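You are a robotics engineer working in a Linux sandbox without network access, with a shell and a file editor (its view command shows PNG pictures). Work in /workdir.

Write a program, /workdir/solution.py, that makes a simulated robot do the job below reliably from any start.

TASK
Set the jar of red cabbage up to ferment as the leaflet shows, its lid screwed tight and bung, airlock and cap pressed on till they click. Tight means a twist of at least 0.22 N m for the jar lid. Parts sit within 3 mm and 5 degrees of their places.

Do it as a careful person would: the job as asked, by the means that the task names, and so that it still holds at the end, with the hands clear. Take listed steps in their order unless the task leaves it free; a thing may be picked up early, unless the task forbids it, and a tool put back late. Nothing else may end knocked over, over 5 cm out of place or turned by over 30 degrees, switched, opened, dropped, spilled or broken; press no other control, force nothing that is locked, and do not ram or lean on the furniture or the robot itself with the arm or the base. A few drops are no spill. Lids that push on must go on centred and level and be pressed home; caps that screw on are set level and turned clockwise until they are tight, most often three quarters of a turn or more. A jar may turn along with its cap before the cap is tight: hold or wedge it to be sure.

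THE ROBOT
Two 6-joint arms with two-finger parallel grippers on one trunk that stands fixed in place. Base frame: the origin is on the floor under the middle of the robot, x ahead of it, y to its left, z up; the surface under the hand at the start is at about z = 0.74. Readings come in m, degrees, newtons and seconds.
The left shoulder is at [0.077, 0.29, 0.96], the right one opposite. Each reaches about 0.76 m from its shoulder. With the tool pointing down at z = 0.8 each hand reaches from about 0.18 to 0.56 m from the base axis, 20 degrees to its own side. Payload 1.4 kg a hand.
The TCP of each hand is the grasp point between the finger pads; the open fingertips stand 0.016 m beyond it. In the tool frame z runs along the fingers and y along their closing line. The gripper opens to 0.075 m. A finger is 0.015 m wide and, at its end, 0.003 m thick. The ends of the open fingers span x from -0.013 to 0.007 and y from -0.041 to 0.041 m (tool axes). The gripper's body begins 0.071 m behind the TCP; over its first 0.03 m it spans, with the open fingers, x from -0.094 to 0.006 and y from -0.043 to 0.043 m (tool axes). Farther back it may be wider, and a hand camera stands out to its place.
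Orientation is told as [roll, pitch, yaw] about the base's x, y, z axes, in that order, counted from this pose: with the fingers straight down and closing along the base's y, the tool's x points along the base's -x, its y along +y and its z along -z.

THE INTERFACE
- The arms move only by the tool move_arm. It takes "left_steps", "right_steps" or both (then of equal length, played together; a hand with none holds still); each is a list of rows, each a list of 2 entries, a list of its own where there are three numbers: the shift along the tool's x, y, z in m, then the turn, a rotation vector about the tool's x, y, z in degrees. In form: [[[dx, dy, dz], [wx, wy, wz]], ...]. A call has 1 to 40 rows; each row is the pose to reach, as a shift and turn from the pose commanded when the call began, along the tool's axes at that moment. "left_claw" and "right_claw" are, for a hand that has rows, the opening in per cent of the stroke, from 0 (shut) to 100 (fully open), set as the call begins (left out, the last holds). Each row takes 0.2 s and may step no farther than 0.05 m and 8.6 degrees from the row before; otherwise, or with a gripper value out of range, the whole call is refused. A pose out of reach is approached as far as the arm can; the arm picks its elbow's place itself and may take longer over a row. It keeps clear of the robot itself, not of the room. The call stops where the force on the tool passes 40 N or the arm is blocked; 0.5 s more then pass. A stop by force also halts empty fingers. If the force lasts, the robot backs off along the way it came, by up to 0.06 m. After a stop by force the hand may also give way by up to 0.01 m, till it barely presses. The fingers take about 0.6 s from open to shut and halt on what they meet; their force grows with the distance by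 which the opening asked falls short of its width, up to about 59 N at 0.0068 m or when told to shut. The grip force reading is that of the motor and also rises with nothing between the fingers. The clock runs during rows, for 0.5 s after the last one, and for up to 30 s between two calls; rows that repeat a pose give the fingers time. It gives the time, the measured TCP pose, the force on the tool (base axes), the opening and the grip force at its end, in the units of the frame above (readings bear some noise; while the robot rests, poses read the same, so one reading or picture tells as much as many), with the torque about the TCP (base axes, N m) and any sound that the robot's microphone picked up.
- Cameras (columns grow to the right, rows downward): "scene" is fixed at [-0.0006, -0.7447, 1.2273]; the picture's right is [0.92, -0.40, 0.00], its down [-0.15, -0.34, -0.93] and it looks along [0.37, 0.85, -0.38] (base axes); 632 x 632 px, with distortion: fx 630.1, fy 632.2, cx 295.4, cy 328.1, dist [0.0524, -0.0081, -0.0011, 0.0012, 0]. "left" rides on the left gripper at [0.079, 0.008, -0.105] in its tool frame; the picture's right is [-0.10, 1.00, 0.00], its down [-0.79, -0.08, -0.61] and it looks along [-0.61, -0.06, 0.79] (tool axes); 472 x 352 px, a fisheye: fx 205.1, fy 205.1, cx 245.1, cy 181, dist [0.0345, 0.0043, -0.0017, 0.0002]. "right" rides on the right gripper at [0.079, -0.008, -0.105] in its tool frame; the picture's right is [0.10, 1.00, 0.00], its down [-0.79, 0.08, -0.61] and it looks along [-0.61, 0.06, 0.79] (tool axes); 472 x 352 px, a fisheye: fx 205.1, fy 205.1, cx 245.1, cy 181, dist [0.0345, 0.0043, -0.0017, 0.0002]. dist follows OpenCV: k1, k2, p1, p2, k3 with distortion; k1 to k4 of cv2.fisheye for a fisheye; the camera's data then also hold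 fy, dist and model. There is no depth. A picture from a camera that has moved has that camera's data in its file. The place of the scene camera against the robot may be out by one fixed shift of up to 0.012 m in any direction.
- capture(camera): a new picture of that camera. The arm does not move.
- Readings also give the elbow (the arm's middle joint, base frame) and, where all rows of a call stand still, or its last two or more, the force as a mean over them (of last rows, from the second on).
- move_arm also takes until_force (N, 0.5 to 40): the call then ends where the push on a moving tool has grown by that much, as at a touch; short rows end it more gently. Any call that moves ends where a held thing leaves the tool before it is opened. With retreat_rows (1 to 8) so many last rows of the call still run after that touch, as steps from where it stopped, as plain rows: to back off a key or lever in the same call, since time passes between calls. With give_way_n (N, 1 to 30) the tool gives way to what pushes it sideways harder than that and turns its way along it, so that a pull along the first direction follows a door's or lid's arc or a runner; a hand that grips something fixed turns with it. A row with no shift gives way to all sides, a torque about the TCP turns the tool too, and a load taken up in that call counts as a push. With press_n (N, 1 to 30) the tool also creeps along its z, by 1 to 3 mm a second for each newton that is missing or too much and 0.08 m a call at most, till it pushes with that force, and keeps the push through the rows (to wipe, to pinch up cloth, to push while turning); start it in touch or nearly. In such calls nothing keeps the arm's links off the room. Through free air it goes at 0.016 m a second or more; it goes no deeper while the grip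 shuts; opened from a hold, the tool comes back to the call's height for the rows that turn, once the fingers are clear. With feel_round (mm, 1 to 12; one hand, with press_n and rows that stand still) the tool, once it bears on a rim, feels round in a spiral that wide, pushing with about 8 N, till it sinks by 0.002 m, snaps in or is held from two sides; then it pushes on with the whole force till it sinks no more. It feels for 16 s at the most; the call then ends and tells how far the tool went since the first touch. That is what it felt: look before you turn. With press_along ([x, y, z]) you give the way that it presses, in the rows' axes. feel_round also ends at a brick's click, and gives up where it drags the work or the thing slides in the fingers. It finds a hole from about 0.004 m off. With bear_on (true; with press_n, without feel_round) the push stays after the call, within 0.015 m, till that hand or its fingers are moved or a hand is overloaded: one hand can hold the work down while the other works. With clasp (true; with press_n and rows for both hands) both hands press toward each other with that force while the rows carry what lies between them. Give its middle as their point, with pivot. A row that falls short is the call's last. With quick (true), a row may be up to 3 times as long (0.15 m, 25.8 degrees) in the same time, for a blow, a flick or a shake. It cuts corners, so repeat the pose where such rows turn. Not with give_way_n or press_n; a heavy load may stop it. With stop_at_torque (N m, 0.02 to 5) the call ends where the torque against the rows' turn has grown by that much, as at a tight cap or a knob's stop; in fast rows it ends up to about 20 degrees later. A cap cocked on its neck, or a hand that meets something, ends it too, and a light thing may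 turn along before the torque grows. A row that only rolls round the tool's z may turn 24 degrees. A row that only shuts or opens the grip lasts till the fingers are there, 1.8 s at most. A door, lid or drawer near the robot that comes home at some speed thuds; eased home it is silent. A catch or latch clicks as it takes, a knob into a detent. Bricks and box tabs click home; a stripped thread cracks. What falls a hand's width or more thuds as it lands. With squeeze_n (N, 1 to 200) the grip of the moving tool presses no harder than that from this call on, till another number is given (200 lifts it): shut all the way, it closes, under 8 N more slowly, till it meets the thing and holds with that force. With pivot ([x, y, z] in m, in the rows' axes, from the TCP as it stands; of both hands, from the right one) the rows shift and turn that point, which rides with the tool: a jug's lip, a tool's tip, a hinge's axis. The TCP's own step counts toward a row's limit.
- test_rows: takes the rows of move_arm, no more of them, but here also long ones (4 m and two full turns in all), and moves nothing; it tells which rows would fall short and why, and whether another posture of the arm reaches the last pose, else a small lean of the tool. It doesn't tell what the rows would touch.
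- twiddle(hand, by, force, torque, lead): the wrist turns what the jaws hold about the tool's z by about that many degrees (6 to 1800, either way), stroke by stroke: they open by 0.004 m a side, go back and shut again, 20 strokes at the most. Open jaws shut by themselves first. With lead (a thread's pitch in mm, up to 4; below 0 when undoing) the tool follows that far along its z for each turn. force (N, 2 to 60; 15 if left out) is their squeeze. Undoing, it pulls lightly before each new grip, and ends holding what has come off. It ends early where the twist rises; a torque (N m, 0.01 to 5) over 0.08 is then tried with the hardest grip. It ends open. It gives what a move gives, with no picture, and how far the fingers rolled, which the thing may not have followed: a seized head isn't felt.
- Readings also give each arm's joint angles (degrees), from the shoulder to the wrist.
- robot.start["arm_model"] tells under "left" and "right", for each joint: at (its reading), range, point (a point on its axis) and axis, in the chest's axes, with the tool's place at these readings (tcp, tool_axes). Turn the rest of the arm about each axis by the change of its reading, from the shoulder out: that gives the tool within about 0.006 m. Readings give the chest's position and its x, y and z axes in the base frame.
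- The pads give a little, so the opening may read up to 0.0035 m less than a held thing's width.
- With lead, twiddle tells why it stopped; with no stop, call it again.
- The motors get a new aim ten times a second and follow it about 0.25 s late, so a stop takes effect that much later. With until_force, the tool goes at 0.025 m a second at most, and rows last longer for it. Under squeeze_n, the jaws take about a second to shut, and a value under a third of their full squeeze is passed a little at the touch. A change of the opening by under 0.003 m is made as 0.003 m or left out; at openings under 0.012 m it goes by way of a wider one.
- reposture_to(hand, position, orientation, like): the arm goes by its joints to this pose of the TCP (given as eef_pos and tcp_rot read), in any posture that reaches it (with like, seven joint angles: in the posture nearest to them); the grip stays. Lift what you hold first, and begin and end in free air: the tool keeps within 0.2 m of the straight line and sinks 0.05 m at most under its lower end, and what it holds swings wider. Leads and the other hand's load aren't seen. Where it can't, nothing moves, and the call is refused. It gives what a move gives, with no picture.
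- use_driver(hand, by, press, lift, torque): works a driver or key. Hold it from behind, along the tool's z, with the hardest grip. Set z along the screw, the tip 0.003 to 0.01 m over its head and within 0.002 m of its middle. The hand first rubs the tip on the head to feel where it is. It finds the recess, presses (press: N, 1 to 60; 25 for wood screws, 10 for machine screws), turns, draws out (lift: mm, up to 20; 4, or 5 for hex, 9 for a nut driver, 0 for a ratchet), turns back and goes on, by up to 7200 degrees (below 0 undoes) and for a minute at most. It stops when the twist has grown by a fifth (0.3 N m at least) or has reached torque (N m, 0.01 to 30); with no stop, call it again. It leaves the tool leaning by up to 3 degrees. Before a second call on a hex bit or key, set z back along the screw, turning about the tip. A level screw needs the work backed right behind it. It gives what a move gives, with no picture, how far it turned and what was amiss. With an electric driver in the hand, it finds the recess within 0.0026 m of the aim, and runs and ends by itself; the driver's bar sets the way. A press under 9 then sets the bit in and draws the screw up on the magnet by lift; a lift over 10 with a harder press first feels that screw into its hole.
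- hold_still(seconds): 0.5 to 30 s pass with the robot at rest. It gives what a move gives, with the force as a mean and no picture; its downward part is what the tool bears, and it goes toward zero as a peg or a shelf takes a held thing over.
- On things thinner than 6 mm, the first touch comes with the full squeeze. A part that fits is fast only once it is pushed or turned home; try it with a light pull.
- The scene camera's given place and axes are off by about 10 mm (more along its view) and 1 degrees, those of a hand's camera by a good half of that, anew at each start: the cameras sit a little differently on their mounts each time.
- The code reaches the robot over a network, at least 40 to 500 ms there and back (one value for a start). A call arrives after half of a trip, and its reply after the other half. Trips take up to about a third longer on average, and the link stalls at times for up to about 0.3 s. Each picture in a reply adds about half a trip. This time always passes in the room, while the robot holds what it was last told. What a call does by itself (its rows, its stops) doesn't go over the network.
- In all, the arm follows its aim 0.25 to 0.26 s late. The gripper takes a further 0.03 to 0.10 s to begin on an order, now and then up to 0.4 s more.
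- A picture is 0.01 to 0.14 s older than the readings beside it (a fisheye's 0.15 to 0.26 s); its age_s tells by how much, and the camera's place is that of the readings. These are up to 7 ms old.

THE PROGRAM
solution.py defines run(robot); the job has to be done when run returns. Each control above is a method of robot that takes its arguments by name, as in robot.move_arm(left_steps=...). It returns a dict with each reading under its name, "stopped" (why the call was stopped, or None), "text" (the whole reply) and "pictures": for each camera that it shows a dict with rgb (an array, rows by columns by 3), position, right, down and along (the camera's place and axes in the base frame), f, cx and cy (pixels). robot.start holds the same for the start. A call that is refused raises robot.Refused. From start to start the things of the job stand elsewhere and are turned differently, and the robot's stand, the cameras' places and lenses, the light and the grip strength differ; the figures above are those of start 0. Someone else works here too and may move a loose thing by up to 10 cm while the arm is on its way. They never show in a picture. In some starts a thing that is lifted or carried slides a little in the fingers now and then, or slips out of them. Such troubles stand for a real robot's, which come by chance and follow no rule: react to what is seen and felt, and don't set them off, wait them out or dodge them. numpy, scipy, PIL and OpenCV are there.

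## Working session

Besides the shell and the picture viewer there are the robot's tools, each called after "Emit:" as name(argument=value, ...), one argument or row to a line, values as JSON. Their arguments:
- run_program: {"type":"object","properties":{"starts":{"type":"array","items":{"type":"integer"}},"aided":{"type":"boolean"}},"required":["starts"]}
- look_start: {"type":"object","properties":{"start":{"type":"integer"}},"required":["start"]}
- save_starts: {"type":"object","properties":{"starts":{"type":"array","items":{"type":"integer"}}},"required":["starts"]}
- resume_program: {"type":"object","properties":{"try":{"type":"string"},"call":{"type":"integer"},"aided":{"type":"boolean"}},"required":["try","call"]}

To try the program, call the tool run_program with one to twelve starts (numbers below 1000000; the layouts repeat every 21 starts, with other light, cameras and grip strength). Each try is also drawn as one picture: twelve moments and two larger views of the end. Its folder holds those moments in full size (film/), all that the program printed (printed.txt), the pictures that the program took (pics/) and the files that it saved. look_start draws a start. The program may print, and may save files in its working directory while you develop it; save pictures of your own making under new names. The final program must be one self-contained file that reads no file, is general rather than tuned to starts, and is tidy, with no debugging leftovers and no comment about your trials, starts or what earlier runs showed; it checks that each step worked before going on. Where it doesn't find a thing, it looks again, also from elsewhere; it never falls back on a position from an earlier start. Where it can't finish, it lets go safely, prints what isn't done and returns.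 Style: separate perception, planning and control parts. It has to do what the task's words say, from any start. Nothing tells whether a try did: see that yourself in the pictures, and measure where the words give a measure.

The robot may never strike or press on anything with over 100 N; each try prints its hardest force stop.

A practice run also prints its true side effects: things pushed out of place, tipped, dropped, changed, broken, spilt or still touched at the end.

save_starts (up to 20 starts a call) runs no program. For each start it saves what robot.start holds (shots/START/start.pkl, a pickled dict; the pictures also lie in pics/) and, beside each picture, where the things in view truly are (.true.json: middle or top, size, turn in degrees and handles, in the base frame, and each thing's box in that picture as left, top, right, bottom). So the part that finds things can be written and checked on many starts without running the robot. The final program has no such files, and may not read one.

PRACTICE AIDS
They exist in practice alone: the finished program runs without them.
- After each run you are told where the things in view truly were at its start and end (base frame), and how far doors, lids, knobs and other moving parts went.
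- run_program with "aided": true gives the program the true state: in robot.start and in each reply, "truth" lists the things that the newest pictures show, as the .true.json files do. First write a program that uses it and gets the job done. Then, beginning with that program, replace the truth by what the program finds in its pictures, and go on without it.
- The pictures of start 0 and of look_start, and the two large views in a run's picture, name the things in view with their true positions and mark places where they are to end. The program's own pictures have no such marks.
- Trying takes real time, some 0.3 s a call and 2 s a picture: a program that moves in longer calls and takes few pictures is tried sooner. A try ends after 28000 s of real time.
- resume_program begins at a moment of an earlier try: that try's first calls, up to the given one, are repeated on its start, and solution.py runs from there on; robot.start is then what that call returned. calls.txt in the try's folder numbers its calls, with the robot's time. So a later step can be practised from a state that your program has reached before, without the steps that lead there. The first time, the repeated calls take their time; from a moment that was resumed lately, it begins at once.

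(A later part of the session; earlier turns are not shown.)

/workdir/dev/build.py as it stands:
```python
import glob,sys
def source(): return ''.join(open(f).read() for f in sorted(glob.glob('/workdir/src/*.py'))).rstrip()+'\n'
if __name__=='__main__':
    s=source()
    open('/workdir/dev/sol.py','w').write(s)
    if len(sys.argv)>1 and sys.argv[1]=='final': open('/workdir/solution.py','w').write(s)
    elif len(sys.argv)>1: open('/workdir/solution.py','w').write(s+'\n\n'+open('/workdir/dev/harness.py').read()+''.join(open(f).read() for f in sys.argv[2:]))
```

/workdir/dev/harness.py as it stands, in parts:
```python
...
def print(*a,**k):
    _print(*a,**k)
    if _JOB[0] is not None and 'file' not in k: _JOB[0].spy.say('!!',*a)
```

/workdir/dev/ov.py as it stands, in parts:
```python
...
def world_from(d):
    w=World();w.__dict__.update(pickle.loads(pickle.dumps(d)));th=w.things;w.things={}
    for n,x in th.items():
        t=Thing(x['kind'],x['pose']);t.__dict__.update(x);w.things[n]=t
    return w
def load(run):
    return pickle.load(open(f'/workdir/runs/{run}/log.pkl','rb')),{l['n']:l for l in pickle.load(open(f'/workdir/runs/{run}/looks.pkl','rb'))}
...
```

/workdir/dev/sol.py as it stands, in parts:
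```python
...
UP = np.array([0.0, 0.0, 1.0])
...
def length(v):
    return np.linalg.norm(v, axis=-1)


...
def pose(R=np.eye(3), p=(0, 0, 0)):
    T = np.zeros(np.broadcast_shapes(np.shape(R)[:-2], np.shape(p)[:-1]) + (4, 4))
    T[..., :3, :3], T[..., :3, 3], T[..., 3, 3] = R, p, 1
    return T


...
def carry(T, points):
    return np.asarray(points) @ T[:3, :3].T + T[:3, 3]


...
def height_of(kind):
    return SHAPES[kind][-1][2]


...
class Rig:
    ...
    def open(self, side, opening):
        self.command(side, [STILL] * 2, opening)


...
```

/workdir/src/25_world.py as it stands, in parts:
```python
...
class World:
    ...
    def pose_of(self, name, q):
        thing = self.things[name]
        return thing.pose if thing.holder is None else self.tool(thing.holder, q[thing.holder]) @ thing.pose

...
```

```bash
cd /workdir; awk '/^#487 /{f=1} f{print}' runs/035_start76/trace.txt | cut -c1-230 | head -150 | grep -v "capture"
```

```text
#487 t732 move r n4 d[-11.5  -0.1  14.8]  -> p[ 374.9   47.6 1030.7] F[0.2 2.3 0.6] M[-0.03, -0.02, 0.03] w21.4 g16  
#488 t734 move r n3 d[ 0.2 -0.7 -0.7]  -> p[ 375.3   48.4 1032. ] F[-0.6 -1.2 -0.3] M[0.0, -0.01, -0.06] w21.4 g16  
#489 t735 move r n3 d[-0.3 -0.3 -0.3]  -> p[ 375.9   48.9 1032.5] F[-0.5 -1.4 -0.6] M[0.01, -0.02, 0.0] w21.4 g16  
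#490 t736 move r n3 d[-0.6  0.1 -0.3]  -> p[ 375.2   49.6 1032.7] F[-0.3 -1.8 -1.1] M[0.01, -0.03, 0.0] w21.4 g16  
#491 t737 move r n3 d[-0.3  0.3  0.1]  -> p[ 375.2   49.7 1032.7] F[-0.4 -0.9 -0.4] M[-0.03, 0.0, 0.02] w21.4 g16  
   seen l.cab:42/99 l.jar:29/73 l.lid:117/129 l.bung:9/18 l.float:29/31 l.cap:3/19 l.airlock:63/67 r.lid:97/128 r.float:44/46 r.cap:46/46 r.airlock:2/36
   held float true[  0.  -2. 267.] tilt1 est[  0.3  -2.  267.4] tilt0.5 err[ 0.3 -0.   0.4] inhand [ 0.4 -0.1  7.3] sd [0.6 0.3 0.8]
#494 t739 move r n3 d[-0.2  0.7 -0.1]  -> p[ 374.    49.  1030.9] F[ 0.9  1.5 -0.6] M[0.0, 0.06, 0.0] w21.4 g16  
#495 t740 move r n3 d[ 0.7  0.  -0.3]  -> p[ 373.9   49.2 1031. ] F[ 0.3 -0.5 -0.9] M[0.03, 0.05, -0.01] w21.4 g16  
#496 t742 move r n3 d[ 0.7  0.1 -0.2]  -> p[ 374.5   48.9 1031.3] F[ 0.  -0.  -0.5] M[0.02, 0.02, -0.02] w21.4 g16  
   seen l.cab:39/99 l.jar:30/73 l.lid:112/129 l.bung:11/19 l.float:27/32 l.cap:4/19 l.airlock:62/67 r.lid:96/124 r.float:40/47 r.cap:46/46 r.airlock:1/32
   held float true[  0.  -3. 265.] tilt1 est[  0.3  -3.  265.5] tilt0.5 err[ 0.3 -0.   0.5] inhand [ 0.2 -0.1  7.5] sd [0.6 0.3 0.7]
#499 t743 move r n3 d[ 0.1 -0.4 -1.2]  -> p[ 374.1   49.4 1033. ] F[-0.1  0.3 -0.8] M[0.01, 0.02, -0.03] w21.4 g16  
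   seen l.cab:48/95 l.jar:31/73 l.lid:114/129 l.bung:10/19 l.float:29/31 l.cap:0/19 l.airlock:63/67 r.lid:96/127 r.float:43/60 r.cap:46/46 r.airlock:1/39
   held float true[  0.  -3. 267.] tilt1 est[  0.4  -2.7 267.2] tilt0.4 err[0.4 0.3 0.2] inhand [ 0.1 -0.2  7.7] sd [0.5 0.3 0.6]
#502 t745 move r n3 d[-0.4  0.2 -0.2]  -> p[ 374.    49.3 1033.1] F[0.4 2.5 0.5] M[-0.06, 0.0, 0.01] w21.4 g16  
   seen l.cab:46/99 l.jar:30/73 l.lid:113/129 l.bung:10/19 l.float:29/31 l.cap:2/19 l.airlock:63/67 r.lid:97/128 r.float:44/48 r.cap:46/46 r.airlock:3/38
   held float true[  0.  -2. 267.] tilt1 est[ -0.1  -2.6 267.2] tilt0.1 err[-0.1 -0.6  0.2] inhand [ 0.1 -0.2  7.8] sd [0.5 0.3 0.6]
#505 t747 move r n3 d[0. 0. 0.]  -> p[ 373.6   49.8 1033.2] F[-0.1 -0.2 -0.7] M[0.03, 0.0, 0.04] w21.4 g16  
#506 t748 move r n3 d[0.  0.2 0.2]  -> p[ 373.6   49.8 1033.3] F[ 0.2  0.1 -0.6] M[-0.01, 0.01, 0.01] w21.4 g16  
#507 t749 move r n3 d[-0.   0.2  0.3]  -> p[ 374.1   49.2 1033. ] F[0.3 1.3 0.7] M[-0.02, -0.04, -0.05] w21.4 g16  
   seen l.cab:46/99 l.jar:32/73 l.lid:114/129 l.bung:10/19 l.float:31/32 l.cap:4/19 l.airlock:63/67 r.lid:96/125 r.float:44/53 r.cap:46/46 r.airlock:1/36
   held float true[  0.  -2. 267.] tilt1 est[ -0.   -2.3 267.3] tilt0.1 err[-0.  -0.3  0.3] inhand [ 0.1 -0.2  7.8] sd [0.5 0.3 0.6]
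#510 t752 move r n8 d[-10.7   0.9  12.1]  -> p[ 376.1   45.9 1027.2] F[-1.7 -0.6  5.1] M[-0.03, 0.03, 0.02] w21.4 g16  
   seen l.cab:42/99 l.jar:33/73 l.lid:113/129 l.bung:12/20 l.float:15/16 l.cap:1/19 l.airlock:61/67 r.lid:83/127 r.float:37/47 r.cap:47/47 r.airlock:0/51
   held float true[  1.  -5. 263.] tilt0 est[  2.3  -5.8 262.2] tilt2.8 err[ 1.3 -0.8 -0.8] inhand [ 0.1 -0.2  7.7] sd [0.6 0.3 0.6]
#513 t754 move r n3 d[ 4.1  2.7 -3.9]  -> p[ 375.4   45.1 1028.5] F[0.6 0.6 1.6] M[-0.05, -0.05, -0.01] w21.4 g16  
#514 t755 move r n3 d[ 0.4 -4.8 -1.3]  -> p[ 374.6   50.4 1026. ] F[-0.4 -2.4 -0.9] M[0.03, 0.0, 0.01] w21.4 g16  
#515 t756 move r n3 d[ 2.7  0.5 -1.7]  -> p[ 374.6   49.5 1026.1] F[0.9 1.5 0.3] M[0.03, 0.01, 0.0] w21.4 g16  
#516 t757 move r n3 d[ 2.6  0.1 -1.7]  -> p[ 375.5   48.8 1028.2] F[ 0.2  0.8 -0.1] M[-0.03, 0.02, 0.01] w21.4 g17  
#517 t759 move r n3 d[ 1.5 -0.1 -1.3]  -> p[ 375.9   48.7 1030.8] F[-0.5 -0.4 -1. ] M[0.05, 0.02, 0.02] w21.4 g17  
   seen l.cab:44/95 l.jar:31/73 l.lid:114/129 l.bung:12/20 l.float:29/31 l.cap:0/19 l.airlock:61/67 r.lid:98/124 r.float:44/51 r.cap:46/46 r.airlock:2/30
   held float true[  0.  -2. 265.] tilt4 est[  0.8  -2.9 265.2] tilt1.2 err[ 0.8 -0.9  0.2] inhand [ 0.2 -0.1  7.9] sd [0.7 0.3 0.8]
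#520 t760 move r n3 d[ 0.8 -0.1 -1.2]  -> p[ 375.9   48.6 1032. ] F[0.6 1.9 0.4] M[-0.03, 0.03, 0.01] w21.4 g16  
   seen l.cab:45/99 l.jar:29/73 l.lid:110/129 l.bung:12/20 l.float:30/31 l.cap:4/19 l.airlock:63/67 r.lid:92/127 r.float:39/60 r.cap:45/45 r.airlock:1/37
   held float true[  2.  -4. 266.] tilt2 est[  2.2  -4.  266.3] tilt0.2 err[ 0.2 -0.   0.3] inhand [ 0.3 -0.1  7.8] sd [0.6 0.3 0.7]
#523 t762 move r n3 d[-0.8 -0.6 -1. ]  -> p[ 374.2   49.8 1032.6] F[ 0.  -1.1 -0.8] M[0.02, 0.0, -0.01] w21.4 g16  
#524 t763 move r n3 d[0.3 0.  0.2]  -> p[ 374.2   49.8 1032.6] F[-0.4 -0.6 -0.4] M[-0.01, 0.02, 0.0] w21.4 g16  
#525 t765 move r n3 d[0.3 0.  0.2]  -> p[ 374.6   49.5 1032.6] F[0.1 0.2 0. ] M[-0.02, 0.02, 0.0] w21.4 g16  
   seen l.cab:53/99 l.jar:30/73 l.lid:113/129 l.bung:12/20 l.float:31/31 l.cap:4/19 l.airlock:62/67 r.lid:95/126 r.float:43/51 r.cap:46/46 r.airlock:2/29
   held float true[  0.  -2. 267.] tilt2 est[  0.6  -2.7 267.1] tilt0.3 err[ 0.6 -0.7  0.1] inhand [ 0.2 -0.1  7.8] sd [0.6 0.3 0.6]
#528 t766 move r n3 d[0.6 0.3 0.4]  -> p[ 376.    48.9 1033.1] F[-0.  -0.1 -0.2] M[0.01, -0.02, 0.02] w21.4 g15  
#529 t768 move r n3 d[-0.4  0.  -0.1]  -> p[ 375.1   49.7 1033.1] F[ 0.4  0.7 -0.1] M[0.0, 0.03, 0.01] w21.4 g16  
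#530 t769 move r n3 d[0.  0.3 0.2]  -> p[ 375.8   49.3 1032.2] F[0.2 1.3 0.5] M[-0.01, 0.0, -0.01] w21.4 g16  
#531 t770 move r n3 d[ 0.1  0.2 -0.4]  -> p[ 375.6   49.5 1033.1] F[0.2 0.6 0.2] M[-0.03, 0.03, 0.0] w21.4 g16  
#532 t771 move r n3 d[-0.2  0.3  0.1]  -> p[ 375.1   49.3 1033. ] F[0.6 1.5 0.8] M[0.0, 0.01, -0.03] w21.4 g16  
   slid [-0.  0.  0.] 2.0000000000000018
   seen l.cab:49/96 l.jar:30/73 l.lid:114/129 l.bung:12/20 l.float:31/31 l.cap:4/19 l.airlock:64/68 r.lid:95/128 r.float:47/49 r.cap:46/46 r.airlock:1/34
   held float true[  1.  -2. 267.] tilt2 est[  1.2  -3.1 267.5] tilt1.4 err[ 0.2 -1.1  0.5] inhand [ 0.2 -0.   7.7] sd [0.8 0.4 0.9]
#535 t773 move r n3 d[-0.  -0.2  0.3]  -> p[ 375.3   49.6 1034.1] F[-0.3 -0.7 -1. ] M[-0.04, -0.02, 0.0] w21.4 g16  
   seen l.cab:51/99 l.jar:30/72 l.lid:114/129 l.bung:10/20 l.float:30/32 l.cap:1/19 l.airlock:63/67 r.lid:98/128 r.float:44/47 r.cap:46/46 r.airlock:1/27
   held float true[ -1.  -1. 268.] tilt3 est[ -0.1  -1.8 268.5] tilt0.1 err[ 0.9 -0.8  0.5] inhand [ 0.2 -0.1  7.7] sd [0.6 0.3 0.7]
#538 t776 move r n8 d[-9.7  1.6 13.4]  -> p[ 376.6   47.5 1019.1] F[-0.2  0.7  0.4] M[-0.05, 0.02, -0.01] w21.4 g16  
   seen l.cab:43/94 l.jar:30/73 l.lid:114/128 l.bung:12/20 l.cap:6/19 l.airlock:56/68 r.lid:98/127 r.float:29/31 r.cap:47/47 r.airlock:1/34
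   held float true[  0.  -3. 254.] tilt3 est[  1.5  -3.7 253.7] tilt0.1 err[ 1.5 -0.7 -0.3] inhand [ 0.2 -0.2  7.7] sd [0.7 0.3 0.8]
#541 t778 move r n5 d[-9.5  0.7  7.7]  -> p[ 375.    48.  1007.1] F[0.2 0.3 0.7] M[0.0, -0.02, 0.01] w21.4 g16  
#542 t779 move r n3 d[-0.9 -0.1  0. ]  -> p[ 374.7   48.5 1006.5] F[ 0.1 -0.5  1. ] M[-0.01, 0.0, 0.03] w21.4 g16  
#543 t780 move r n3 d[-0.4  0.1  0.1]  -> p[ 374.9   48.4 1006.4] F[-0.7 -0.6  1.5] M[-0.03, 0.06, 0.01] w21.4 g16  
#544 t782 move r n3 d[-0.5  0.  -0.1]  -> p[ 374.7   48.6 1006.3] F[-0.4 -0.3  1.9] M[-0.04, 0.06, 0.01] w21.4 g16  
#545 t783 move r n3 d[-0.3  0.1 -0. ]  -> p[ 374.9   48.  1006.6] F[-0.1 -0.8  0.2] M[-0.01, -0.06, 0.0] w21.4 g16  
#546 t784 move r n3 d[-0.6 -0.2 -0. ]  -> p[ 374.7   48.5 1006.3] F[-0.7 -1.9  1.1] M[-0.03, 0.0, 0.02] w21.4 g16  
   seen l.cab:42/99 l.jar:28/73 l.lid:114/128 l.bung:12/20 l.cap:4/18 l.airlock:52/57 r.lid:99/129 r.float:27/30 r.cap:48/48 r.airlock:0/50
   held float true[  0.  -3. 241.] tilt3 est[  0.8  -3.9 241.1] tilt0.4 err[ 0.8 -0.9  0.1] inhand [ 0.2 -0.1  7.7] sd [0.7 0.3 0.9]
#549 t786 move r n3 d[-1.3 -0.6 -1. ]  -> p[ 373.9   49.2 1006.5] F[ 0.1 -2.1  0.8] M[-0.06, 0.01, 0.0] w21.4 g16  
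#550 t787 move r n3 d[-0.5 -0.1 -0.1]  -> p[ 373.7   49.2 1006.7] F[ 0.4 -1.   0.5] M[-0.04, -0.02, 0.02] w21.4 g16  
#551 t788 move r n3 d[-0.5 -0.1  0. ]  -> p[ 372.6   49.4 1006.6] F[ 0.1 -1.4 -0.1] M[-0.03, -0.04, 0.03] w21.4 g16  
   seen l.cab:44/99 l.jar:28/73 l.lid:114/128 l.bung:12/20 l.cap:5/18 l.airlock:53/58 r.lid:99/128 r.float:27/30 r.cap:48/48 r.airlock:0/46
   held float true[ -1.  -3. 241.] tilt3 est[ -0.4  -3.2 241.1] tilt0.4 err[ 0.6 -0.2  0.1] inhand [ 0.2 -0.1  7.8] sd [0.8 0.4 0.9]
#554 t790 move r n3 d[-0.3 -0.6  0. ]  -> p[ 372.6   49.3 1006.3] F[0.7 0.3 2.3] M[-0.08, 0.01, 0.03] w21.4 g16  
#555 t791 move r n3 d[-0.1 -0.4  0.1]  -> p[ 372.8   49.6 1006.4] F[-0.5 -2.   0.8] M[-0.04, -0.02, 0.03] w21.4 g17  
   seen l.cab:36/95 l.jar:29/72 l.lid:117/128 l.bung:11/19 l.cap:5/18 l.airlock:53/58 r.lid:102/129 r.float:27/30 r.cap:48/48 r.airlock:0/46
   held float true[ -2.  -2. 241.] tilt4 est[ -0.7  -2.8 241. ] tilt0.1 err[ 1.3 -0.8 -0. ] inhand [ 0.3 -0.1  7.8] sd [0.8 0.4 0.9]
#558 t793 move r n3 d[-0.1 -0.   0.1]  -> p[ 372.8   49.6 1006.4] F[-0.3 -1.6  1. ] M[-0.09, -0.04, 0.01] w21.4 g16  
   seen l.cab:39/90 l.jar:28/72 l.lid:114/128 l.bung:12/20 l.cap:5/18 l.airlock:52/58 r.lid:102/129 r.float:27/30 r.cap:48/48 r.airlock:0/44
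   held float true[ -2.  -2. 241.] tilt4 est[ -0.7  -2.7 241. ] tilt0.1 err[ 1.3 -0.7 -0. ] inhand [ 0.2 -0.1  7.8] sd [0.9 0.4 1. ]
#561 t795 move r n3 d[-0.1 -0.2  0.1]  -> p[ 372.8   49.6 1006.4] F[ 0.  -1.3  1. ] M[-0.05, -0.01, -0.02] w21.4 g16  
   seen l.cab:42/98 l.jar:29/72 l.lid:116/128 l.bung:11/19 l.cap:4/17 l.airlock:53/58 r.lid:101/128 r.float:26/30 r.cap:48/48 r.airlock:0/48
   held float true[ -2.  -2. 241.] tilt4 est[ -0.7  -2.7 241. ] tilt0.1 err[ 1.3 -0.7 -0. ] inhand [ 0.3 -0.   7.8] sd [0.9 0.4 1. ]
#564 t797 move r n2 d[0. 0. 0.] {'right_claw': 37.33} -> p[ 373.1   51.  1006.5] F[-0.6 -2.2  0.9] M[-0.01, -0.01, 0.0] w28.2 g0  
#565 t798 move r n6 d[ 26.1  -3.5 -30.5]  -> p[ 372.8   51.4 1043.8] F[-0.4 -1.4 -0.8] M[0.0, -0.02, -0.01] w28.2 g0  
   seen l.cab:47/99 l.jar:32/73 l.lid:114/128 l.bung:11/19 l.float:10/56 l.cap:0/19 l.airlock:69/76 r.lid:95/132 r.float:0/50 r.cap:45/45 r.airlock:3/52
   check float true[ -1.  -3. 216.] tilt0 est[ -0.1  -0.1 215.8] tilt0.0 err[ 0.9  2.9 -0.2] [('sunk float', np.int64(56), np.int64(10)), ('sunk float', np.int64(50), np.int64(0))]
-- scan
#568 t806 move r n34 d[ 32.9 565.2 -31.2]  -> p[ 224.7 -495.6 1058.1] F[-0.4  0.3 -0.6] M[-0.01, 0.0, 0.01] w28.2 g0  
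#569 t809 move l n12 d[ -27.  -149.7   71.1] {'left_claw': 100.0} -> p[ 209.8  140.2 1000.3] F[-0.2 -0.4 -0.3] M[0.01, -0.01, 0.02] w74.8 g0  
#571 t812 move l n9 d[ -2.5  91.9 -10. ] {'left_claw': 100.0} -> p[ 300.9  120.7 1010.4] F[-0.6  0.3 -0.4] M[0.02, -0.04, 0.01] w74.8 g0  
#573 t815 move l n11 d[-36.9 129.2  -0.4] {'left_claw': 100.0} -> p[ 430.6  150.1 1019.5] F[-1.   0.1 -0.5] M[-0.04, -0.01, 0.02] w74.8 g0  
#575 t819 move l n16 d[112.1 118.1 -42. ] {'left_claw': 100.0} -> p[340.9 290.5 999.7] F[ 1.  -0.1  0.3] M[-0.03, -0.02, 0.0] w74.8 g0  
#577 t822 move l n12 d[ 96.9 -34.7 -22.3] {'left_claw': 100.0} -> p[ 269.4  368.1 1000.6] F[0.7 0.5 0.7] M[0.0, -0.03, -0.03] w74.8 g0  
#579 t825 move l n12 d[ 49.  121.  -70.2]  -> p[ 223.8  495.2 1060.5] F[-0.6 -0.6 -1. ] M[0.0, 0.0, 0.02] w74.8 g0  
#580 t830 move r n25 d[287.1 219.5 -15.3] {'right_claw': 100.0} -> p[ 210.4 -138.1 1000.4] F[-0.5 -0.1 -0.1] M[-0.01, -0.01, 0.0] w74.8 g0  
#582 t833 move r n9 d[ -1.3 -91.4 -10. ] {'right_claw': 100.0} -> p[ 300.1 -119.9 1008.7] F[-0.9 -0.7 -0.3] M[-0.02, -0.02, -0.02] w74.8 g0  
#584 t836 move r n11 d[ -35.8 -130.1   -1.7] {'right_claw': 100.0} -> p[ 430.7 -150.2 1018.5] F[ 0.1 -0.1 -0. ] M[0.0, 0.0, 0.0] w74.8 g0  
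#586 t840 move r n16 d[ 112.2 -117.7  -42.5] {'right_claw': 100.0} -> p[ 338.6 -289.3  998.5] F[1.  0.3 0.2] M[0.0, 0.01, -0.02] w74.8 g0  
#588 t843 move r n12 d[ 96.7  33.4 -23.3] {'right_claw': 100.0} -> p[ 270.  -366.5 1000.8] F[ 0.4 -0.2  0.3] M[-0.04, -0.02, -0.02] w74.8 g0  
#590 t846 move r n12 d[  49.5 -121.9  -69.9]  -> p[ 223.4 -495.1 1061.1] F[-1.1  0.7 -1.1] M[-0.02, 0.01, 0.02] w74.8 g0  
===== float true[ -1.  -3. 216.] tilt0 est[ -0.1  -0.1 215.8] tilt0.0 err[ 0.9  2.9 -0.2]
== checkpoint float 590
===== cap
-- grasp cap right
#591 t854 move r n24 d[233.5 465.1 207.7] {'right_claw': 77.33} -> p[469.5 -65.3 799.8] F[-0.9 -0.3  0.5] M[0.0, -0.01, 0.05] w59.8 g0  
   seen r.cab:7/104 r.jar:65/93 r.lid:28/86 r.cap:130/130
#593 t856 move r n5 d[13.4  0.5 20.3]  -> p[467.8 -65.3 777. ] F[-0.1 -0.   0.6] M[0.0, 0.02, 0.03] w59.8 g0  
```

```bash
cd /workdir; cat > dev/stk.py <<'E'
"""stk.py run n0 n1: estimate of the stack's parts against the jar"""
import sys;sys.path.insert(0,'/workdir/dev')
from ov import *
run=sys.argv[1];looks={l['n']:l for l in pickle.load(open(f'/workdir/runs/{run}/looks.pkl','rb'))}
for n,l in looks.items():
    if not int(sys.argv[2])<=n<=int(sys.argv[3]): continue
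    w=world_from(l['after']);j=w.things['jar'].pose[:3,3];s=''
    for name in ('lid','bung','airlock','float','cap'):
        T=w.pose_of(name,l['q'])
        if length((T[:3,3]-j)[:2])<0.02:
            s+=' %s b%s t%s'%(name,((T[:3,3]-j)*1000)[:2].round(1),((carry(T,UP*height_of(name))-j)*1000)[:2].round(1))
    print(n,l['cams'],s)
E
python3 dev/build.py; python3 dev/stk.py 035_start76 380 640
```

```text
383 ['left', 'right']  lid b[-0. -0.] t[-0.1  0.1] bung b[0.1 0. ] t[0.1 0. ] airlock b[ 0.1 -1.4] t[-0.2 -1.7]
388 ['left', 'right']  lid b[-0. -0.] t[-0.   0.1] bung b[ 0.1 -0. ] t[ 0.1 -0. ] airlock b[-0.5 -1.2] t[-0.9 -1.3]
391 ['left', 'right']  lid b[ 0. -0.] t[-0.   0.1] bung b[ 0.1 -0. ] t[ 0.1 -0. ] airlock b[-0.5 -1.3] t[-0.4 -1.2]
395 ['left', 'right']  lid b[ 0. -0.] t[-0.   0.1] bung b[ 0.1 -0. ] t[ 0.1 -0. ] airlock b[-0.5 -0.8] t[-0.6 -0.5]
398 ['left', 'right']  lid b[ 0.  -0.1] t[-0.   0.1] bung b[ 0.1 -0. ] t[ 0.1 -0. ] airlock b[ 0.6 -1.5] t[0.6 0.6]
404 ['left', 'right']  lid b[ 0. -0.] t[0.  0.1] bung b[ 0.2 -0. ] t[ 0.2 -0. ] airlock b[ 2.4 -0.9] t[ 1.3 -0.2]
420 ['left', 'right']  lid b[ 0. -0.] t[0.  0.1] bung b[ 0.2 -0. ] t[ 0.2 -0. ] airlock b[ 0.2 -0.1] t[-0.1  0.6]
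423 ['left']  lid b[ 0. -0.] t[0.  0.1] bung b[ 0.2 -0. ] t[ 0.2 -0. ] airlock b[ 0.2 -0. ] t[ 0.2 -0. ]
446 ['right']  lid b[ 0.1 -0. ] t[0.1 0.1] bung b[ 0.3 -0. ] t[ 0.3 -0. ] airlock b[0.2 0.1] t[0.4 0.4]
474 ['right']  lid b[ 0.1 -0. ] t[0.1 0.1] bung b[ 0.2 -0. ] t[ 0.2 -0.1] airlock b[0.1 0. ] t[0.3 0.4]
476 ['right']  lid b[ 0.1 -0. ] t[0.1 0.1] bung b[ 0.2 -0. ] t[ 0.2 -0. ] airlock b[0. 0.] t[0.3 0.4]
480 ['right']  lid b[ 0.1 -0. ] t[0.1 0.1] bung b[ 0.2 -0. ] t[ 0.2 -0. ] airlock b[0. 0.] t[0.3 0.4]
482 ['right']  lid b[ 0.1 -0. ] t[0.1 0.1] bung b[ 0.2 -0. ] t[ 0.2 -0. ] airlock b[ 0. -0.] t[0.3 0.3]
486 ['left', 'right']  lid b[ 0.1 -0. ] t[0.1 0.1] bung b[ 0.2 -0. ] t[ 0.2 -0. ] airlock b[ 0. -0.] t[0.3 0.3] float b[-1.  -3.4] t[-1.2 -3.2]
493 ['left', 'right']  lid b[0.1 0. ] t[0.1 0.1] bung b[ 0.2 -0. ] t[ 0.2 -0. ] airlock b[-0. -0.] t[0.3 0.3] float b[ 0.2 -2. ] t[ 0.4 -2. ]
498 ['left', 'right']  lid b[0. 0.] t[0.1 0.1] bung b[ 0.1 -0. ] t[ 0.2 -0. ] airlock b[-0. -0.] t[0.3 0.3] float b[ 0.3 -3.2] t[ 0.3 -2.9]
501 ['left', 'right']  lid b[0. 0.] t[0.  0.1] bung b[ 0.1 -0. ] t[ 0.2 -0. ] airlock b[-0. -0.] t[0.3 0.3] float b[ 0.4 -2.8] t[ 0.4 -2.6]
504 ['left', 'right']  lid b[0. 0.] t[0.  0.1] bung b[ 0.1 -0. ] t[ 0.1 -0. ] airlock b[-0.1 -0. ] t[0.2 0.3] float b[-0.1 -2.6] t[-0.  -2.7]
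509 ['left', 'right']  lid b[0. 0.] t[0.  0.1] bung b[ 0.1 -0. ] t[ 0.1 -0. ] airlock b[-0.1 -0. ] t[0.2 0.3] float b[-0.1 -2.4] t[ 0.  -2.3]
512 ['left', 'right']  lid b[0. 0.] t[0.  0.1] bung b[ 0.1 -0. ] t[ 0.1 -0. ] airlock b[-0.1 -0. ] t[0.2 0.3] float b[ 3.1 -5.9] t[ 1.4 -5.8]
519 ['left', 'right']  lid b[0. 0.] t[0.  0.1] bung b[ 0.1 -0. ] t[ 0.1 -0. ] airlock b[-0.1 -0. ] t[0.2 0.3] float b[ 0.4 -2.8] t[ 1.1 -2.9]
522 ['left', 'right']  lid b[0. 0.] t[0.1 0.1] bung b[ 0.1 -0. ] t[ 0.2 -0. ] airlock b[-0.1 -0. ] t[0.2 0.3] float b[ 2.1 -4.1] t[ 2.2 -4. ]
527 ['left', 'right']  lid b[0. 0.] t[0.1 0.1] bung b[ 0.1 -0. ] t[ 0.2 -0. ] airlock b[-0. -0.] t[0.2 0.3] float b[ 0.5 -2.7] t[ 0.6 -2.6]
534 ['left', 'right']  lid b[0. 0.] t[0.1 0.1] bung b[ 0.1 -0. ] t[ 0.2 -0. ] airlock b[-0. -0.] t[0.2 0.2] float b[ 1.6 -3.3] t[ 0.8 -2.9]
537 ['left', 'right']  lid b[0. 0.] t[0.1 0.1] bung b[ 0.1 -0. ] t[ 0.2 -0. ] airlock b[-0. -0.] t[0.3 0.2] float b[-0.1 -1.7] t[-0.1 -1.8]
540 ['left', 'right']  lid b[0. 0.] t[0.1 0.1] bung b[ 0.1 -0. ] t[ 0.2 -0. ] airlock b[-0. -0.] t[0.3 0.2] float b[ 1.5 -3.7] t[ 1.5 -3.7]
548 ['left', 'right']  lid b[0. 0.] t[0.1 0.1] bung b[ 0.2 -0. ] t[ 0.2 -0. ] airlock b[-0.  -0.1] t[0.3 0.2] float b[ 0.9 -3.9] t[ 0.7 -3.8]
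553 ['left', 'right']  lid b[0. 0.] t[0.1 0.1] bung b[ 0.2 -0. ] t[ 0.2 -0. ] airlock b[-0.1 -0.1] t[0.3 0.2] float b[-0.3 -3.3] t[-0.5 -3.1]
557 ['left', 'right']  lid b[0. 0.] t[0.1 0.1] bung b[ 0.2 -0. ] t[ 0.2 -0. ] airlock b[-0.1 -0.1] t[0.3 0.2] float b[-0.7 -2.7] t[-0.7 -2.8]
560 ['left', 'right']  lid b[0. 0.] t[0.1 0.1] bung b[ 0.2 -0. ] t[ 0.2 -0. ] airlock b[-0.1 -0.1] t[0.3 0.2] float b[-0.7 -2.7] t[-0.7 -2.8]
563 ['left', 'right']  lid b[0. 0.] t[0.1 0.1] bung b[ 0.2 -0. ] t[ 0.2 -0. ] airlock b[-0.1 -0.1] t[0.3 0.2] float b[-0.7 -2.7] t[-0.7 -2.8]
567 ['left', 'right']  lid b[0. 0.] t[0.1 0.1] bung b[ 0.2 -0. ] t[ 0.2 -0. ] airlock b[-0.1 -0.1] t[0.3 0.2] float b[-0.1 -0.1] t[-0.1 -0.1]
592 ['right']  lid b[0. 0.] t[0.1 0.1] bung b[ 0.2 -0. ] t[ 0.2 -0. ] airlock b[-0.1 -0.1] t[0.3 0.1] float b[-0.1 -0.1] t[-0.1 -0.1]
594 ['right']  lid b[0. 0.] t[0.1 0.1] bung b[ 0.2 -0. ] t[ 0.2 -0. ] airlock b[-0.1 -0.1] t[0.3 0.1] float b[-0.1 -0.1] t[-0.1 -0.1]
599 ['right']  lid b[0. 0.] t[0.1 0.1] bung b[ 0.2 -0. ] t[ 0.2 -0. ] airlock b[-0.1 -0.1] t[0.3 0.1] float b[-0.1 -0.1] t[-0.1 -0.1]
601 ['right']  lid b[0. 0.] t[0.1 0.1] bung b[ 0.2 -0. ] t[0.2 0. ] airlock b[-0.1 -0.1] t[0.3 0.1] float b[-0.1 -0.1] t[-0.1 -0.1]
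605 ['left', 'right']  lid b[0.1 0. ] t[0.1 0.1] bung b[ 0.2 -0. ] t[0.2 0. ] airlock b[-0.  -0.1] t[0.3 0.1] float b[-0.  -0.1] t[-0.  -0.1] cap b[-0.3  0.2] t[-0.2  0.3]
608 ['left', 'right']  lid b[0.1 0. ] t[0.1 0.1] bung b[0.2 0. ] t[0.2 0. ] airlock b[-0. -0.] t[0.3 0.2] float b[-0. -0.] t[-0. -0.] cap b[-0.9 -0.7] t[-0.8 -0.7]
614 ['left', 'right']  lid b[0.1 0. ] t[0.1 0.1] bung b[0.2 0. ] t[0.3 0. ] airlock b[-0. -0.] t[0.3 0.2] float b[-0. -0.] t[-0. -0.] cap b[-0.9 -1.4] t[-1.  -1.4]
618 ['left', 'right']  lid b[0.1 0. ] t[0.1 0.1] bung b[0.2 0. ] t[0.3 0. ] airlock b[-0. -0.] t[0.3 0.2] float b[-0. -0.] t[-0. -0.] cap b[-0.3 -0.8] t[-0.4 -0.8]
621 ['left', 'right']  lid b[0.1 0. ] t[0.2 0.1] bung b[0.2 0. ] t[0.3 0. ] airlock b[-0.  0.] t[0.4 0.2] float b[-0.  0.] t[-0.  0.] cap b[-0.8 -0.8] t[-1.2 -1. ]
626 ['left', 'right']  lid b[0.1 0. ] t[0.2 0.1] bung b[0.2 0. ] t[0.3 0.1] airlock b[0. 0.] t[0.4 0.2] float b[0. 0.] t[0. 0.] cap b[-2.5 -0.7] t[-2.5 -0.8]
633 ['left', 'right']  lid b[0.1 0. ] t[0.2 0.1] bung b[0.2 0. ] t[0.3 0.1] airlock b[0. 0.] t[0.4 0.2] float b[0. 0.] t[0. 0.] cap b[-2.  -1.2] t[-2.  -1.3]
640 ['left', 'right']  lid b[0.1 0. ] t[0.2 0.2] bung b[0.3 0. ] t[0.3 0.1] airlock b[0.  0.1] t[0.4 0.2] float b[0.  0.1] t[0.  0.1] cap b[-2.1 -2.3] t[-2.  -2.3]
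```

```bash
cd /workdir; cat src/40_control.py; python3 - <<'E'
import pickle,numpy as np
log=pickle.load(open('/workdir/runs/035_start76/log.pkl','rb'))
for n in list(range(483,512))+[545,551,561]:
    nm,kw,r=log[n]
    if nm!='capture' and 'right_steps' in kw: print(n,r['right_joint angles'],r['right_tcp_rot'],np.round(kw['right_steps'][-1][1],2), r['text'][:0])
E
```

```text
# =============================================================================
# Control: moving, gripping and looking
# =============================================================================


class Trouble(Exception):
    """Something did not go as planned; the step may be tried anew."""


class Unreachable(Trouble):
    """An arm can't get somewhere, and hasn't set out."""

    def __init__(self, side, message):
        super().__init__(message)
        self.side = side


def read_pose(reply, side):
    R = Rotation.from_euler("xyz", reply[side + "_tcp_rot"], degrees=True).as_matrix()
    return pose(R @ FINGERS_DOWN, reply[side + "_eef_pos"])


def as_row(T):
    return [T[:3, 3].tolist(), (rot_vector(T[:3, :3]) / DEG).tolist()]


STILL = as_row(np.eye(4))

# How far each joint gives under a torque (rad per N m): in its motor, which is read, and beyond it.
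MOTOR_GIVE = np.array([0.1, 0.1, 0.1, 4.0, 4.0, 5.0]) * DEG
LINK_GIVE = np.array([0.04, 0.05, 0.18, 0.4, 0.8, 0.5]) * DEG

# The arm counts as blocked once its command leads it by 0.1 m. A push that leans a little outward
# bends the wrist less, so that more force is to be had within that lead.
LONGEST_LEAD = 0.093
PRESS_LEAN = 0.12


class Rig:
    """The robot's arms and cameras. The tool poses that it takes and gives are true ones, as estimated."""

    def __init__(self, robot, world):
        self.robot, self.world = robot, world
        self.opening = dict.fromkeys(SIDES, STROKE)
        self.white, self.sounds = {}, ""
        self._note(robot.start)
        self.aim = dict(self.read)
        self.given_mounts = {side: inverse(self.read[side]) @ View(robot.start["pictures"][side]).given_pose
                             for side in SIDES}

    def _note(self, reply):
        self.reply = reply
        self.sounds += str(reply.get("heard") or "")
        self.read = {side: read_pose(reply, side) for side in SIDES}
        self.q = {side: solve_joints(side, self.read[side]) for side in SIDES}

    def tool(self, side):
        return self.world.tool(side, self.q[side])

    def pose_of(self, name):
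        return self.world.pose_of(name, self.q)

    def width(self, side):
        return self.reply[side + "_grip_width"]

    def force(self, side):
        return np.array(self.reply.get(side + "_mean force", self.reply[side + "_force"]))

    def room(self, side, **options):
        return Room(self.world, side, max(self.opening[side], self.width(side)), self.q, **options)

    def moment_of(self, pictures):
        views = {}
        for camera, picture in pictures.items():
            view = views[camera] = View(picture)
            self.read[camera] = view.given_pose @ inverse(self.given_mounts[camera])
            self.q[camera] = solve_joints(camera, self.read[camera])
            white = view.table_colour()
            if white is not None:
                self.white[camera] = white
            view.balance(self.white.get(camera, np.array([200.0, 190.0, 165.0])))
        return Moment(dict(self.q), views)

    def capture(self, *cameras):
        return self.moment_of({camera: self.robot.capture(camera=camera)["pictures"][camera] for camera in cameras})

    def command(self, side, rows, opening=None, **options):
        """One call of move_arm."""
        if opening is not None:
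            self.opening[side] = opening
            options[side + "_claw"] = float(np.clip(100 * opening / STROKE, 0, 100))
        try:
            self._note(self.robot.move_arm(**{side + "_steps": rows}, **options))
        except self.robot.Refused as refusal:
            raise Trouble(f"a move of the {side} arm was refused: {refusal}") from refusal
        if self.reply["stopped"]:
            self.aim[side] = self.read[side]
            raise Trouble(f"the {side} arm was stopped: {self.reply['stopped']}")

    def lead(self, side, path, rest=2, opening=None):
        """Command rows of joint readings and rest at the last one, even if a load holds the arm back."""
        tools = forward(side, np.array(list(path) + [path[-1]] * rest))
        for chunk in np.array_split(tools, -(-len(tools) // 40)):
            self.command(side, [as_row(T) for T in inverse(self.aim[side]) @ chunk], opening)
            self.aim[side], opening = chunk[-1], None

    def way_to(self, side, goal):
        return list(joint_line(solve_joints(side, self.aim[side]), goal, 3 * DEG))

    def relax(self, side):
        """Stop pushing on anything."""
        self.lead(side, self.way_to(side, self.q[side]))

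    def follow(self, side, path, **options):
        """Run through rows of joint readings in free air. Later moves make up for how the arm trails."""
        self.lead(side, path, **options)
        lag = twist_between(self.aim[side], self.read[side])
        self.aim[side] = nudged(self.aim[side], lag / 2 if length(lag[:3]) < 8 * MM else lag)
        if length(lag[:3]) > 0.03:
            raise Trouble(f"the {side} arm didn't get where it should")

    def line(self, side, goal, step=0.012, **options):
        """Move the tool straight to a pose."""
        start = self.tool(side)
        twist = twist_between(start, goal)
        count = int(max(length(twist[:3]) / step, length(twist[3:]) / (3 * DEG))) + 1
        poses = np.array([nudged(start, twist * (i + 1) / count) for i in range(count)])
        self.follow(side, self.world.joints_for(side, poses), **options)

    def settle(self, side, goal, tolerance=0.6 * MM, point=GRASP_POINT):
        """Move to a pose close by, and again while friction leaves a point of the tool off sideways."""
        for _ in range(5):
            self.line(side, goal)
            if length((carry(self.tool(side), point) - carry(goal, point))[:2]) < tolerance:
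                break

    def travel(self, side, goal, opening=None):
        """Go to joint readings by a way that is clear of the room."""
        room = self.room(side)
        room.opening = max(room.opening, opening or 0)
        corners = plan_path(room, self.q[side], goal, WIDE_BERTH) or plan_path(room, self.q[side], goal, NARROW_BERTH)
        if corners is None:
            raise Unreachable(side, f"no clear way for the {side} arm")
        path = [self.q[side]]
        for corner in corners:
            tools = forward(side, joint_line(path[-1], corner, 1 * DEG))
            steps = np.array([twist_between(a, b) for a, b in zip(tools, tools[1:])] + [np.zeros(6)])
            fastest = max(length(steps[:, :3]).max() / 0.035, length(steps[:, 3:]).max() / (7 * DEG), 1 / 6)
            path += list(joint_line(path[-1], corner, 1 * DEG / fastest)) + [corner]
        self.follow(side, path[1:], opening=opening)

    def go(self, side, T, opening=None):
        self.travel(side, self.world.joints_for(side, T), opening)

    def park(self, side):
        if np.abs(self.q[side] - PARKED[side]).max() > 2 * DEG:
            self.travel(side, PARKED[side])

    def loaded_joints(self, side, T, point, force):
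        """Joints to command so that a point of the tool at T exerts a force."""
        q = self.world.joints_for(side, T)
        return q + (MOTOR_GIVE + LINK_GIVE) * load_torques(side, q, point, force)

    def press(self, side, point, most, travel):
        """Push a point of the tool down, ever harder, till something snaps home.

        The soft joints are led ahead by what they will give. Ends unloaded; returns the force reached.
        """
        start, idle = self.tool(side), self.force(side)
        way = PRESS_LEAN * outward(side, start) - UP
        torques = load_torques(side, self.q[side], point, way)
        give = load_torques(side, self.q[side], point, -UP) @ ((MOTOR_GIVE + LINK_GIVE) * torques)
        sunk, force, felt, trim = 0.0, 0.0, np.zeros(3), np.zeros(3)
        while not self.snapped() and felt[2] < most and force < most + 8 and sunk < travel:
            force += min(2.5, (3 * MM if force < 2 else 6 * MM) / max(give, 1e-4))
            goal = self.loaded_joints(side, shifted(start, -sunk * UP), point, force * way + trim)
            if length((forward(side, goal) - self.read[side])[:3, 3]) > LONGEST_LEAD:
                break
            try:
                self.lead(side, self.way_to(side, goal))
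            except Trouble:
                break
            felt = self.force(side) - idle
            bent = LINK_GIVE * torques * np.clip(felt[2], 0, force)
            depth = (carry(start, point) - carry(self.world.tool(side, self.q[side] - bent), point))[2]
            force, sunk = max(force - (depth - sunk) / max(give, 5e-4), 0), depth
            aside = felt + felt[2] * way
            if felt[2] > 3 and length(aside) > 1:
                trim = np.clip(trim + 0.4 * (aside - unit(aside)), -6, 6)
        self.lead(side, self.way_to(side, self.world.joints_for(side, shifted(start, -sunk * UP))))
        return felt[2]

    def snapped(self):
        return "snap" in self.sounds or "click" in self.sounds

    def shut(self, side, squeeze):
        self.command(side, [STILL] * 3, 0.0, squeeze_n=squeeze)
        return self.width(side)

    def open(self, side, opening):
        self.command(side, [STILL] * 2, opening)


483 [65.6, 32.6, 0.0, 62.7, 75.8, 130.8, -101.5] [-1.8, 41.6, 163.1] [ 0.08 -0.12  0.27] 
487 [65.3, 31.7, 0.0, 68.7, 70.2, 130.5, -101.8] [-2.2, 41.3, 162.7] [ 0.06 -0.24  0.04] 
488 [65.3, 31.7, 0.0, 68.4, 70.3, 130.5, -101.8] [-2.5, 41.3, 162.5] [ 0.02 -0.06 -0.08] 
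489 [65.3, 31.9, 0.0, 68.0, 70.3, 130.5, -101.8] [-2.7, 41.4, 162.4] [-0.06 -0.06 -0.15] 
490 [65.3, 32.1, 0.0, 67.4, 71.1, 130.1, -102.1] [-2.0, 41.0, 163.2] [-0.13 -0.11 -0.19] 
491 [65.3, 32.1, 0.0, 67.3, 71.1, 130.1, -102.1] [-2.0, 41.0, 163.2] [-0.04  0.1   0.11] 
494 [65.5, 31.7, 0.0, 68.6, 70.2, 130.5, -102.1] [-2.0, 41.4, 163.3] [0.28 0.27 0.06] 
495 [65.5, 31.8, 0.0, 68.5, 70.3, 130.5, -102.1] [-2.0, 41.3, 163.4] [ 0.08 -0.01  0.13] 
496 [65.4, 31.8, 0.0, 68.5, 70.3, 130.5, -102.1] [-2.1, 41.4, 163.2] [0.05 0.04 0.17] 
499 [65.5, 31.5, 0.0, 68.5, 70.1, 130.5, -102.1] [-2.5, 41.4, 163.0] [ 0.3  -0.12  0.17] 
502 [65.4, 31.2, 0.0, 68.9, 69.8, 130.1, -102.1] [-3.0, 41.1, 162.6] [ 0.22 -0.06  0.17] 
505 [65.5, 31.2, 0.0, 68.8, 69.8, 130.1, -102.1] [-3.1, 41.1, 162.7] [0.08 0.1  0.01] 
506 [65.5, 31.2, 0.0, 68.8, 69.8, 130.1, -102.1] [-3.1, 41.1, 162.6] [-0.03  0.09  0.02] 
507 [65.4, 31.2, 0.0, 68.9, 69.7, 130.1, -102.1] [-3.1, 41.1, 162.5] [-0.    0.09 -0.02] 
510 [65.5, 30.0, 0.0, 73.6, 65.2, 132.8, -102.0] [-4.0, 43.8, 161.6] [0.13 0.04 0.04] 
545 [65.2, 30.4, 0.0, 76.2, 62.4, 130.0, -102.3] [-4.0, 41.1, 161.9] [-0.02 -0.22 -0.03] 
551 [65.6, 30.7, 0.0, 75.7, 62.9, 130.1, -101.6] [-4.1, 41.1, 161.8] [ 0.09 -0.22 -0.04] 
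561 [65.4, 30.8, 0.0, 75.4, 63.2, 129.6, -101.6] [-4.3, 40.6, 161.6] [-0.05  0.01 -0.03] 
```

```bash
cd /workdir; cat src/10_geometry.py
```

```text
# =============================================================================
# Geometry: poses, the arms and the things of the job
# =============================================================================

MM = 0.001
DEG = np.pi / 180
UP = np.array([0.0, 0.0, 1.0])
TABLE_Z = 0.74

SIDES = ("left", "right")
MIRROR = {"left": 1, "right": -1}
ARM_BASE = {"left": np.array([0.06, 0.3, 0.96]), "right": np.array([0.06, -0.3, 0.96])}
JOINT_LOW = np.array([-148, -88, 2, -88, -88, -118]) * DEG
JOINT_HIGH = np.array([148, 118, 175, 88, 88, 118]) * DEG
STRAIGHT_ELBOW = 26 * DEG
SHOULDER_OFFSET = 0.02
UPPER_ARM = 0.264
FOREARM = np.array([0.245, 0.0, 0.06])
WRIST_DROP = 0.074
WRIST_TO_TCP = np.array([-0.044, 0.0, -0.1664])
LINK_WEIGHTS = 9.8 * np.array([1.4, 1.0, 0.45, 1.1])
FINGERS_DOWN = np.diag([-1.0, 1.0, -1.0])
STROKE = 0.075
PARKED = {side: np.array([50 * MIRROR[side], -5, 90, 80, 0, 0]) * DEG for side in SIDES}

# Each round thing as it shows in a picture: a stack of cylinders (radius, bottom, top) over its origin.
SHAPES = {
    "jar": [(0.0565, 0.002, 0.011)],
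    "cabbage": [(0.052, 0.011, 0.100)],
    "grid": [(0.040, 0.004, 0.0045), (0.0055, 0.0045, 0.043), (0.003, 0.043, 0.046)],
    "weight": [(0.0265, 0.0005, 0.016)],
    "lid": [(0.0518, 0.0, 0.0142), (0.023, 0.0142, 0.033)],
    "bung": [(0.009, 0.0, 0.014), (0.014, 0.014, 0.030)],
    "airlock": [(0.004, 0.0, 0.025), (0.017, 0.025, 0.0805)],
    "float": [(0.011, 0.0, 0.036)],
    "sunk float": [(0.011, 0.0, 0.036)],
    "cap": [(0.0207, 0.0, 0.016)],
    "stand": [(0.037, 0.0, 0.024)],
}


def axis_rotation(axis, angle):
    """Rotation about a coordinate axis. Like most helpers here it also takes arrays of its values."""
    i, j = (axis + 1) % 3, (axis + 2) % 3
    R = np.zeros(np.shape(angle) + (3, 3))
    R[..., axis, axis] = 1
    R[..., i, i] = R[..., j, j] = np.cos(angle)
    R[..., j, i], R[..., i, j] = np.sin(angle), -np.sin(angle)
    return R


rot_x, rot_y, rot_z = (partial(axis_rotation, axis) for axis in range(3))


def rot(vector):
    return cv2.Rodrigues(np.asarray(vector, float))[0]


def rot_vector(R):
    return Rotation.from_matrix(R).as_rotvec()


def skew(v):
    return np.array([[0, -v[2], v[1]], [v[2], 0, -v[0]], [-v[1], v[0], 0]])


def length(v):
    return np.linalg.norm(v, axis=-1)


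def unit(v):
    return v / (length(v)[..., None] + 1e-12)


def heading_of(v):
    return np.arctan2(v[..., 1], v[..., 0])


def angle_between(a, b):
    return np.arccos(np.clip((unit(a) * unit(b)).sum(-1), -1, 1))


def swing(a, b):
    """The smallest rotation that takes direction a to direction b."""
    return rot(unit(np.cross(a, b)) * angle_between(a, b))


def pose(R=np.eye(3), p=(0, 0, 0)):
    T = np.zeros(np.broadcast_shapes(np.shape(R)[:-2], np.shape(p)[:-1]) + (4, 4))
    T[..., :3, :3], T[..., :3, 3], T[..., 3, 3] = R, p, 1
    return T


def inverse(T):
    return pose(T[:3, :3].T, -T[:3, :3].T @ T[:3, 3])


def carry(T, points):
    return np.asarray(points) @ T[:3, :3].T + T[:3, 3]


def nudged(T, twist):
    """T shifted by twist[:3] and turned about its own origin by twist[3:], in its parent's axes."""
    return pose(rot(twist[3:]) @ T[..., :3, :3], T[..., :3, 3] + twist[:3])


def shifted(T, shift):
    return pose(T[..., :3, :3], T[..., :3, 3] + shift)


def twist_between(A, B):
    return np.r_[B[:3, 3] - A[:3, 3], rot_vector(B[:3, :3] @ A[:3, :3].T)]


def hand_rotation(heading, tilt):
    """Fingers that close horizontally and point down, leaning by tilt towards the heading."""
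    return rot_z(heading) @ rot_y(-tilt) @ FINGERS_DOWN


def outward(side, T):
    """The level direction from an arm's base to a pose."""
    return unit((T[:3, 3] - ARM_BASE[side]) * [1, 1, 0])


def other_side(side):
    return SIDES[side == "left"]


def arm_chain(side, q):
    """Tool pose, and a point on and the direction of each joint's axis."""
    R0 = rot_z(q[..., 0])
    R1 = R0 @ rot_y(q[..., 1])
    R2 = R1 @ rot_y(q[..., 2] - np.pi / 2)
    R3 = R2 @ rot_y(q[..., 3] - np.pi / 2)
    R4 = R3 @ rot_x(q[..., 4])
    R5 = R4 @ rot_z(q[..., 5])
    base = ARM_BASE[side] + np.zeros_like(R0[..., 0])
    shoulder = base + SHOULDER_OFFSET * R0[..., 0]
    elbow = shoulder + UPPER_ARM * R1[..., 2]
    wrist = elbow + R2 @ FOREARM
    hand = wrist - WRIST_DROP * R3[..., 2]
    points = np.stack([base, shoulder, elbow, wrist, hand, hand], -2)
    axes = np.stack([R0[..., 2], R0[..., 1], R0[..., 1], R0[..., 1], R3[..., 0], R4[..., 2]], -2)
    return pose(R5 @ FINGERS_DOWN, hand + R5 @ WRIST_TO_TCP), points, axes


def jacobian(side, q):
    """How the tool is shifted and turned by each joint."""
    tool, points, axes = arm_chain(side, q)
    return np.c_[np.cross(axes, tool[:3, 3] - points), axes].T


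def load_torques(side, q, point, force):
    """Joint torques with which a point of the tool exerts a force."""
    return jacobian(side, q).T @ np.r_[force, np.cross(forward(side, q)[:3, :3] @ point, force)]


def forward(side, q):
    return arm_chain(side, q)[0]


def solve_joints(side, T):
    """Joint angles for a tool pose, whatever their limits; for one too far off, the elbow is straight."""
    R = T[..., :3, :3] @ FINGERS_DOWN
    hand = T[..., :3, 3] - R @ WRIST_TO_TCP - ARM_BASE[side]
    heading = heading_of(hand)
    M = rot_z(-heading) @ R
    pitch = np.arctan2(M[..., 0, 2], M[..., 2, 2])
    x = length(hand[..., :2]) - SHOULDER_OFFSET + WRIST_DROP * np.sin(pitch)
    z = hand[..., 2] + WRIST_DROP * np.cos(pitch)
    forearm = length(FOREARM)
    cosine = np.clip((x * x + z * z - UPPER_ARM ** 2 - forearm ** 2) / (2 * UPPER_ARM * forearm), -1, 1)
    bend = np.arccos(cosine)
    shoulder = np.arctan2(x, z) - np.arctan2(forearm * np.sin(bend), UPPER_ARM + forearm * cosine)
    elbow = bend + np.arctan2(FOREARM[2], FOREARM[0])
    return np.stack([heading, shoulder, elbow, pitch + np.pi - shoulder - elbow,
                     np.arcsin(np.clip(-M[..., 1, 2], -1, 1)), np.arctan2(M[..., 1, 0], M[..., 1, 1])], -1)


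def joint_room(q):
    """How far the joints are from their nearest limit; a nearly straight elbow counts as a limit."""
    return np.minimum(np.minimum(q - JOINT_LOW, JOINT_HIGH - q).min(-1), (q[..., 2] - STRAIGHT_ELBOW) / 2)


def gravity_torques(side, q):
    """Rough torque of the arm's own weight about each joint (N m)."""
    tool, points, axes = arm_chain(side, q)
    centres = np.concatenate([(points[..., 1:4, :] + points[..., 2:5, :]) / 2,
                              points[..., 4:5, :] + 0.055 * tool[..., None, :3, 2]], -2)
    torques = np.zeros(np.shape(q))
    for j in range(1, 5):
        arm = LINK_WEIGHTS[j - 1:] @ (centres[..., j - 1:, :] - points[..., j:j + 1, :])
        torques[..., j] = arm[..., 0] * axes[..., j, 1] - arm[..., 1] * axes[..., j, 0]
    return torques


def height_of(kind):
    return SHAPES[kind][-1][2]


def radius_of(kind):
    return max(radius for radius, _, _ in SHAPES[kind])


def middle_of(kind, T):
    return T[:3, 3] + T[:3, 2] * height_of(kind) / 2


def is_upright(T):
    return T[2, 2] > 0.8


def is_lying(T):
    return abs(T[2, 2]) < 0.8


def standing(xy, z=TABLE_Z):
    return pose(p=(xy[0], xy[1], z))


def lying(kind, xy, yaw, lean=0.0):
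    """A thing on its side on the table, its middle over xy, its top end towards yaw and raised by lean."""
    R = rot_z(yaw) @ rot_y(np.pi / 2 - lean)
    height = max(radius * np.cos(lean) - z * np.sin(lean) for radius, *ends in SHAPES[kind] for z in ends)
    return pose(R, np.r_[xy[:2] - R[:2, 2] * height_of(kind) / 2, TABLE_Z + height])
```

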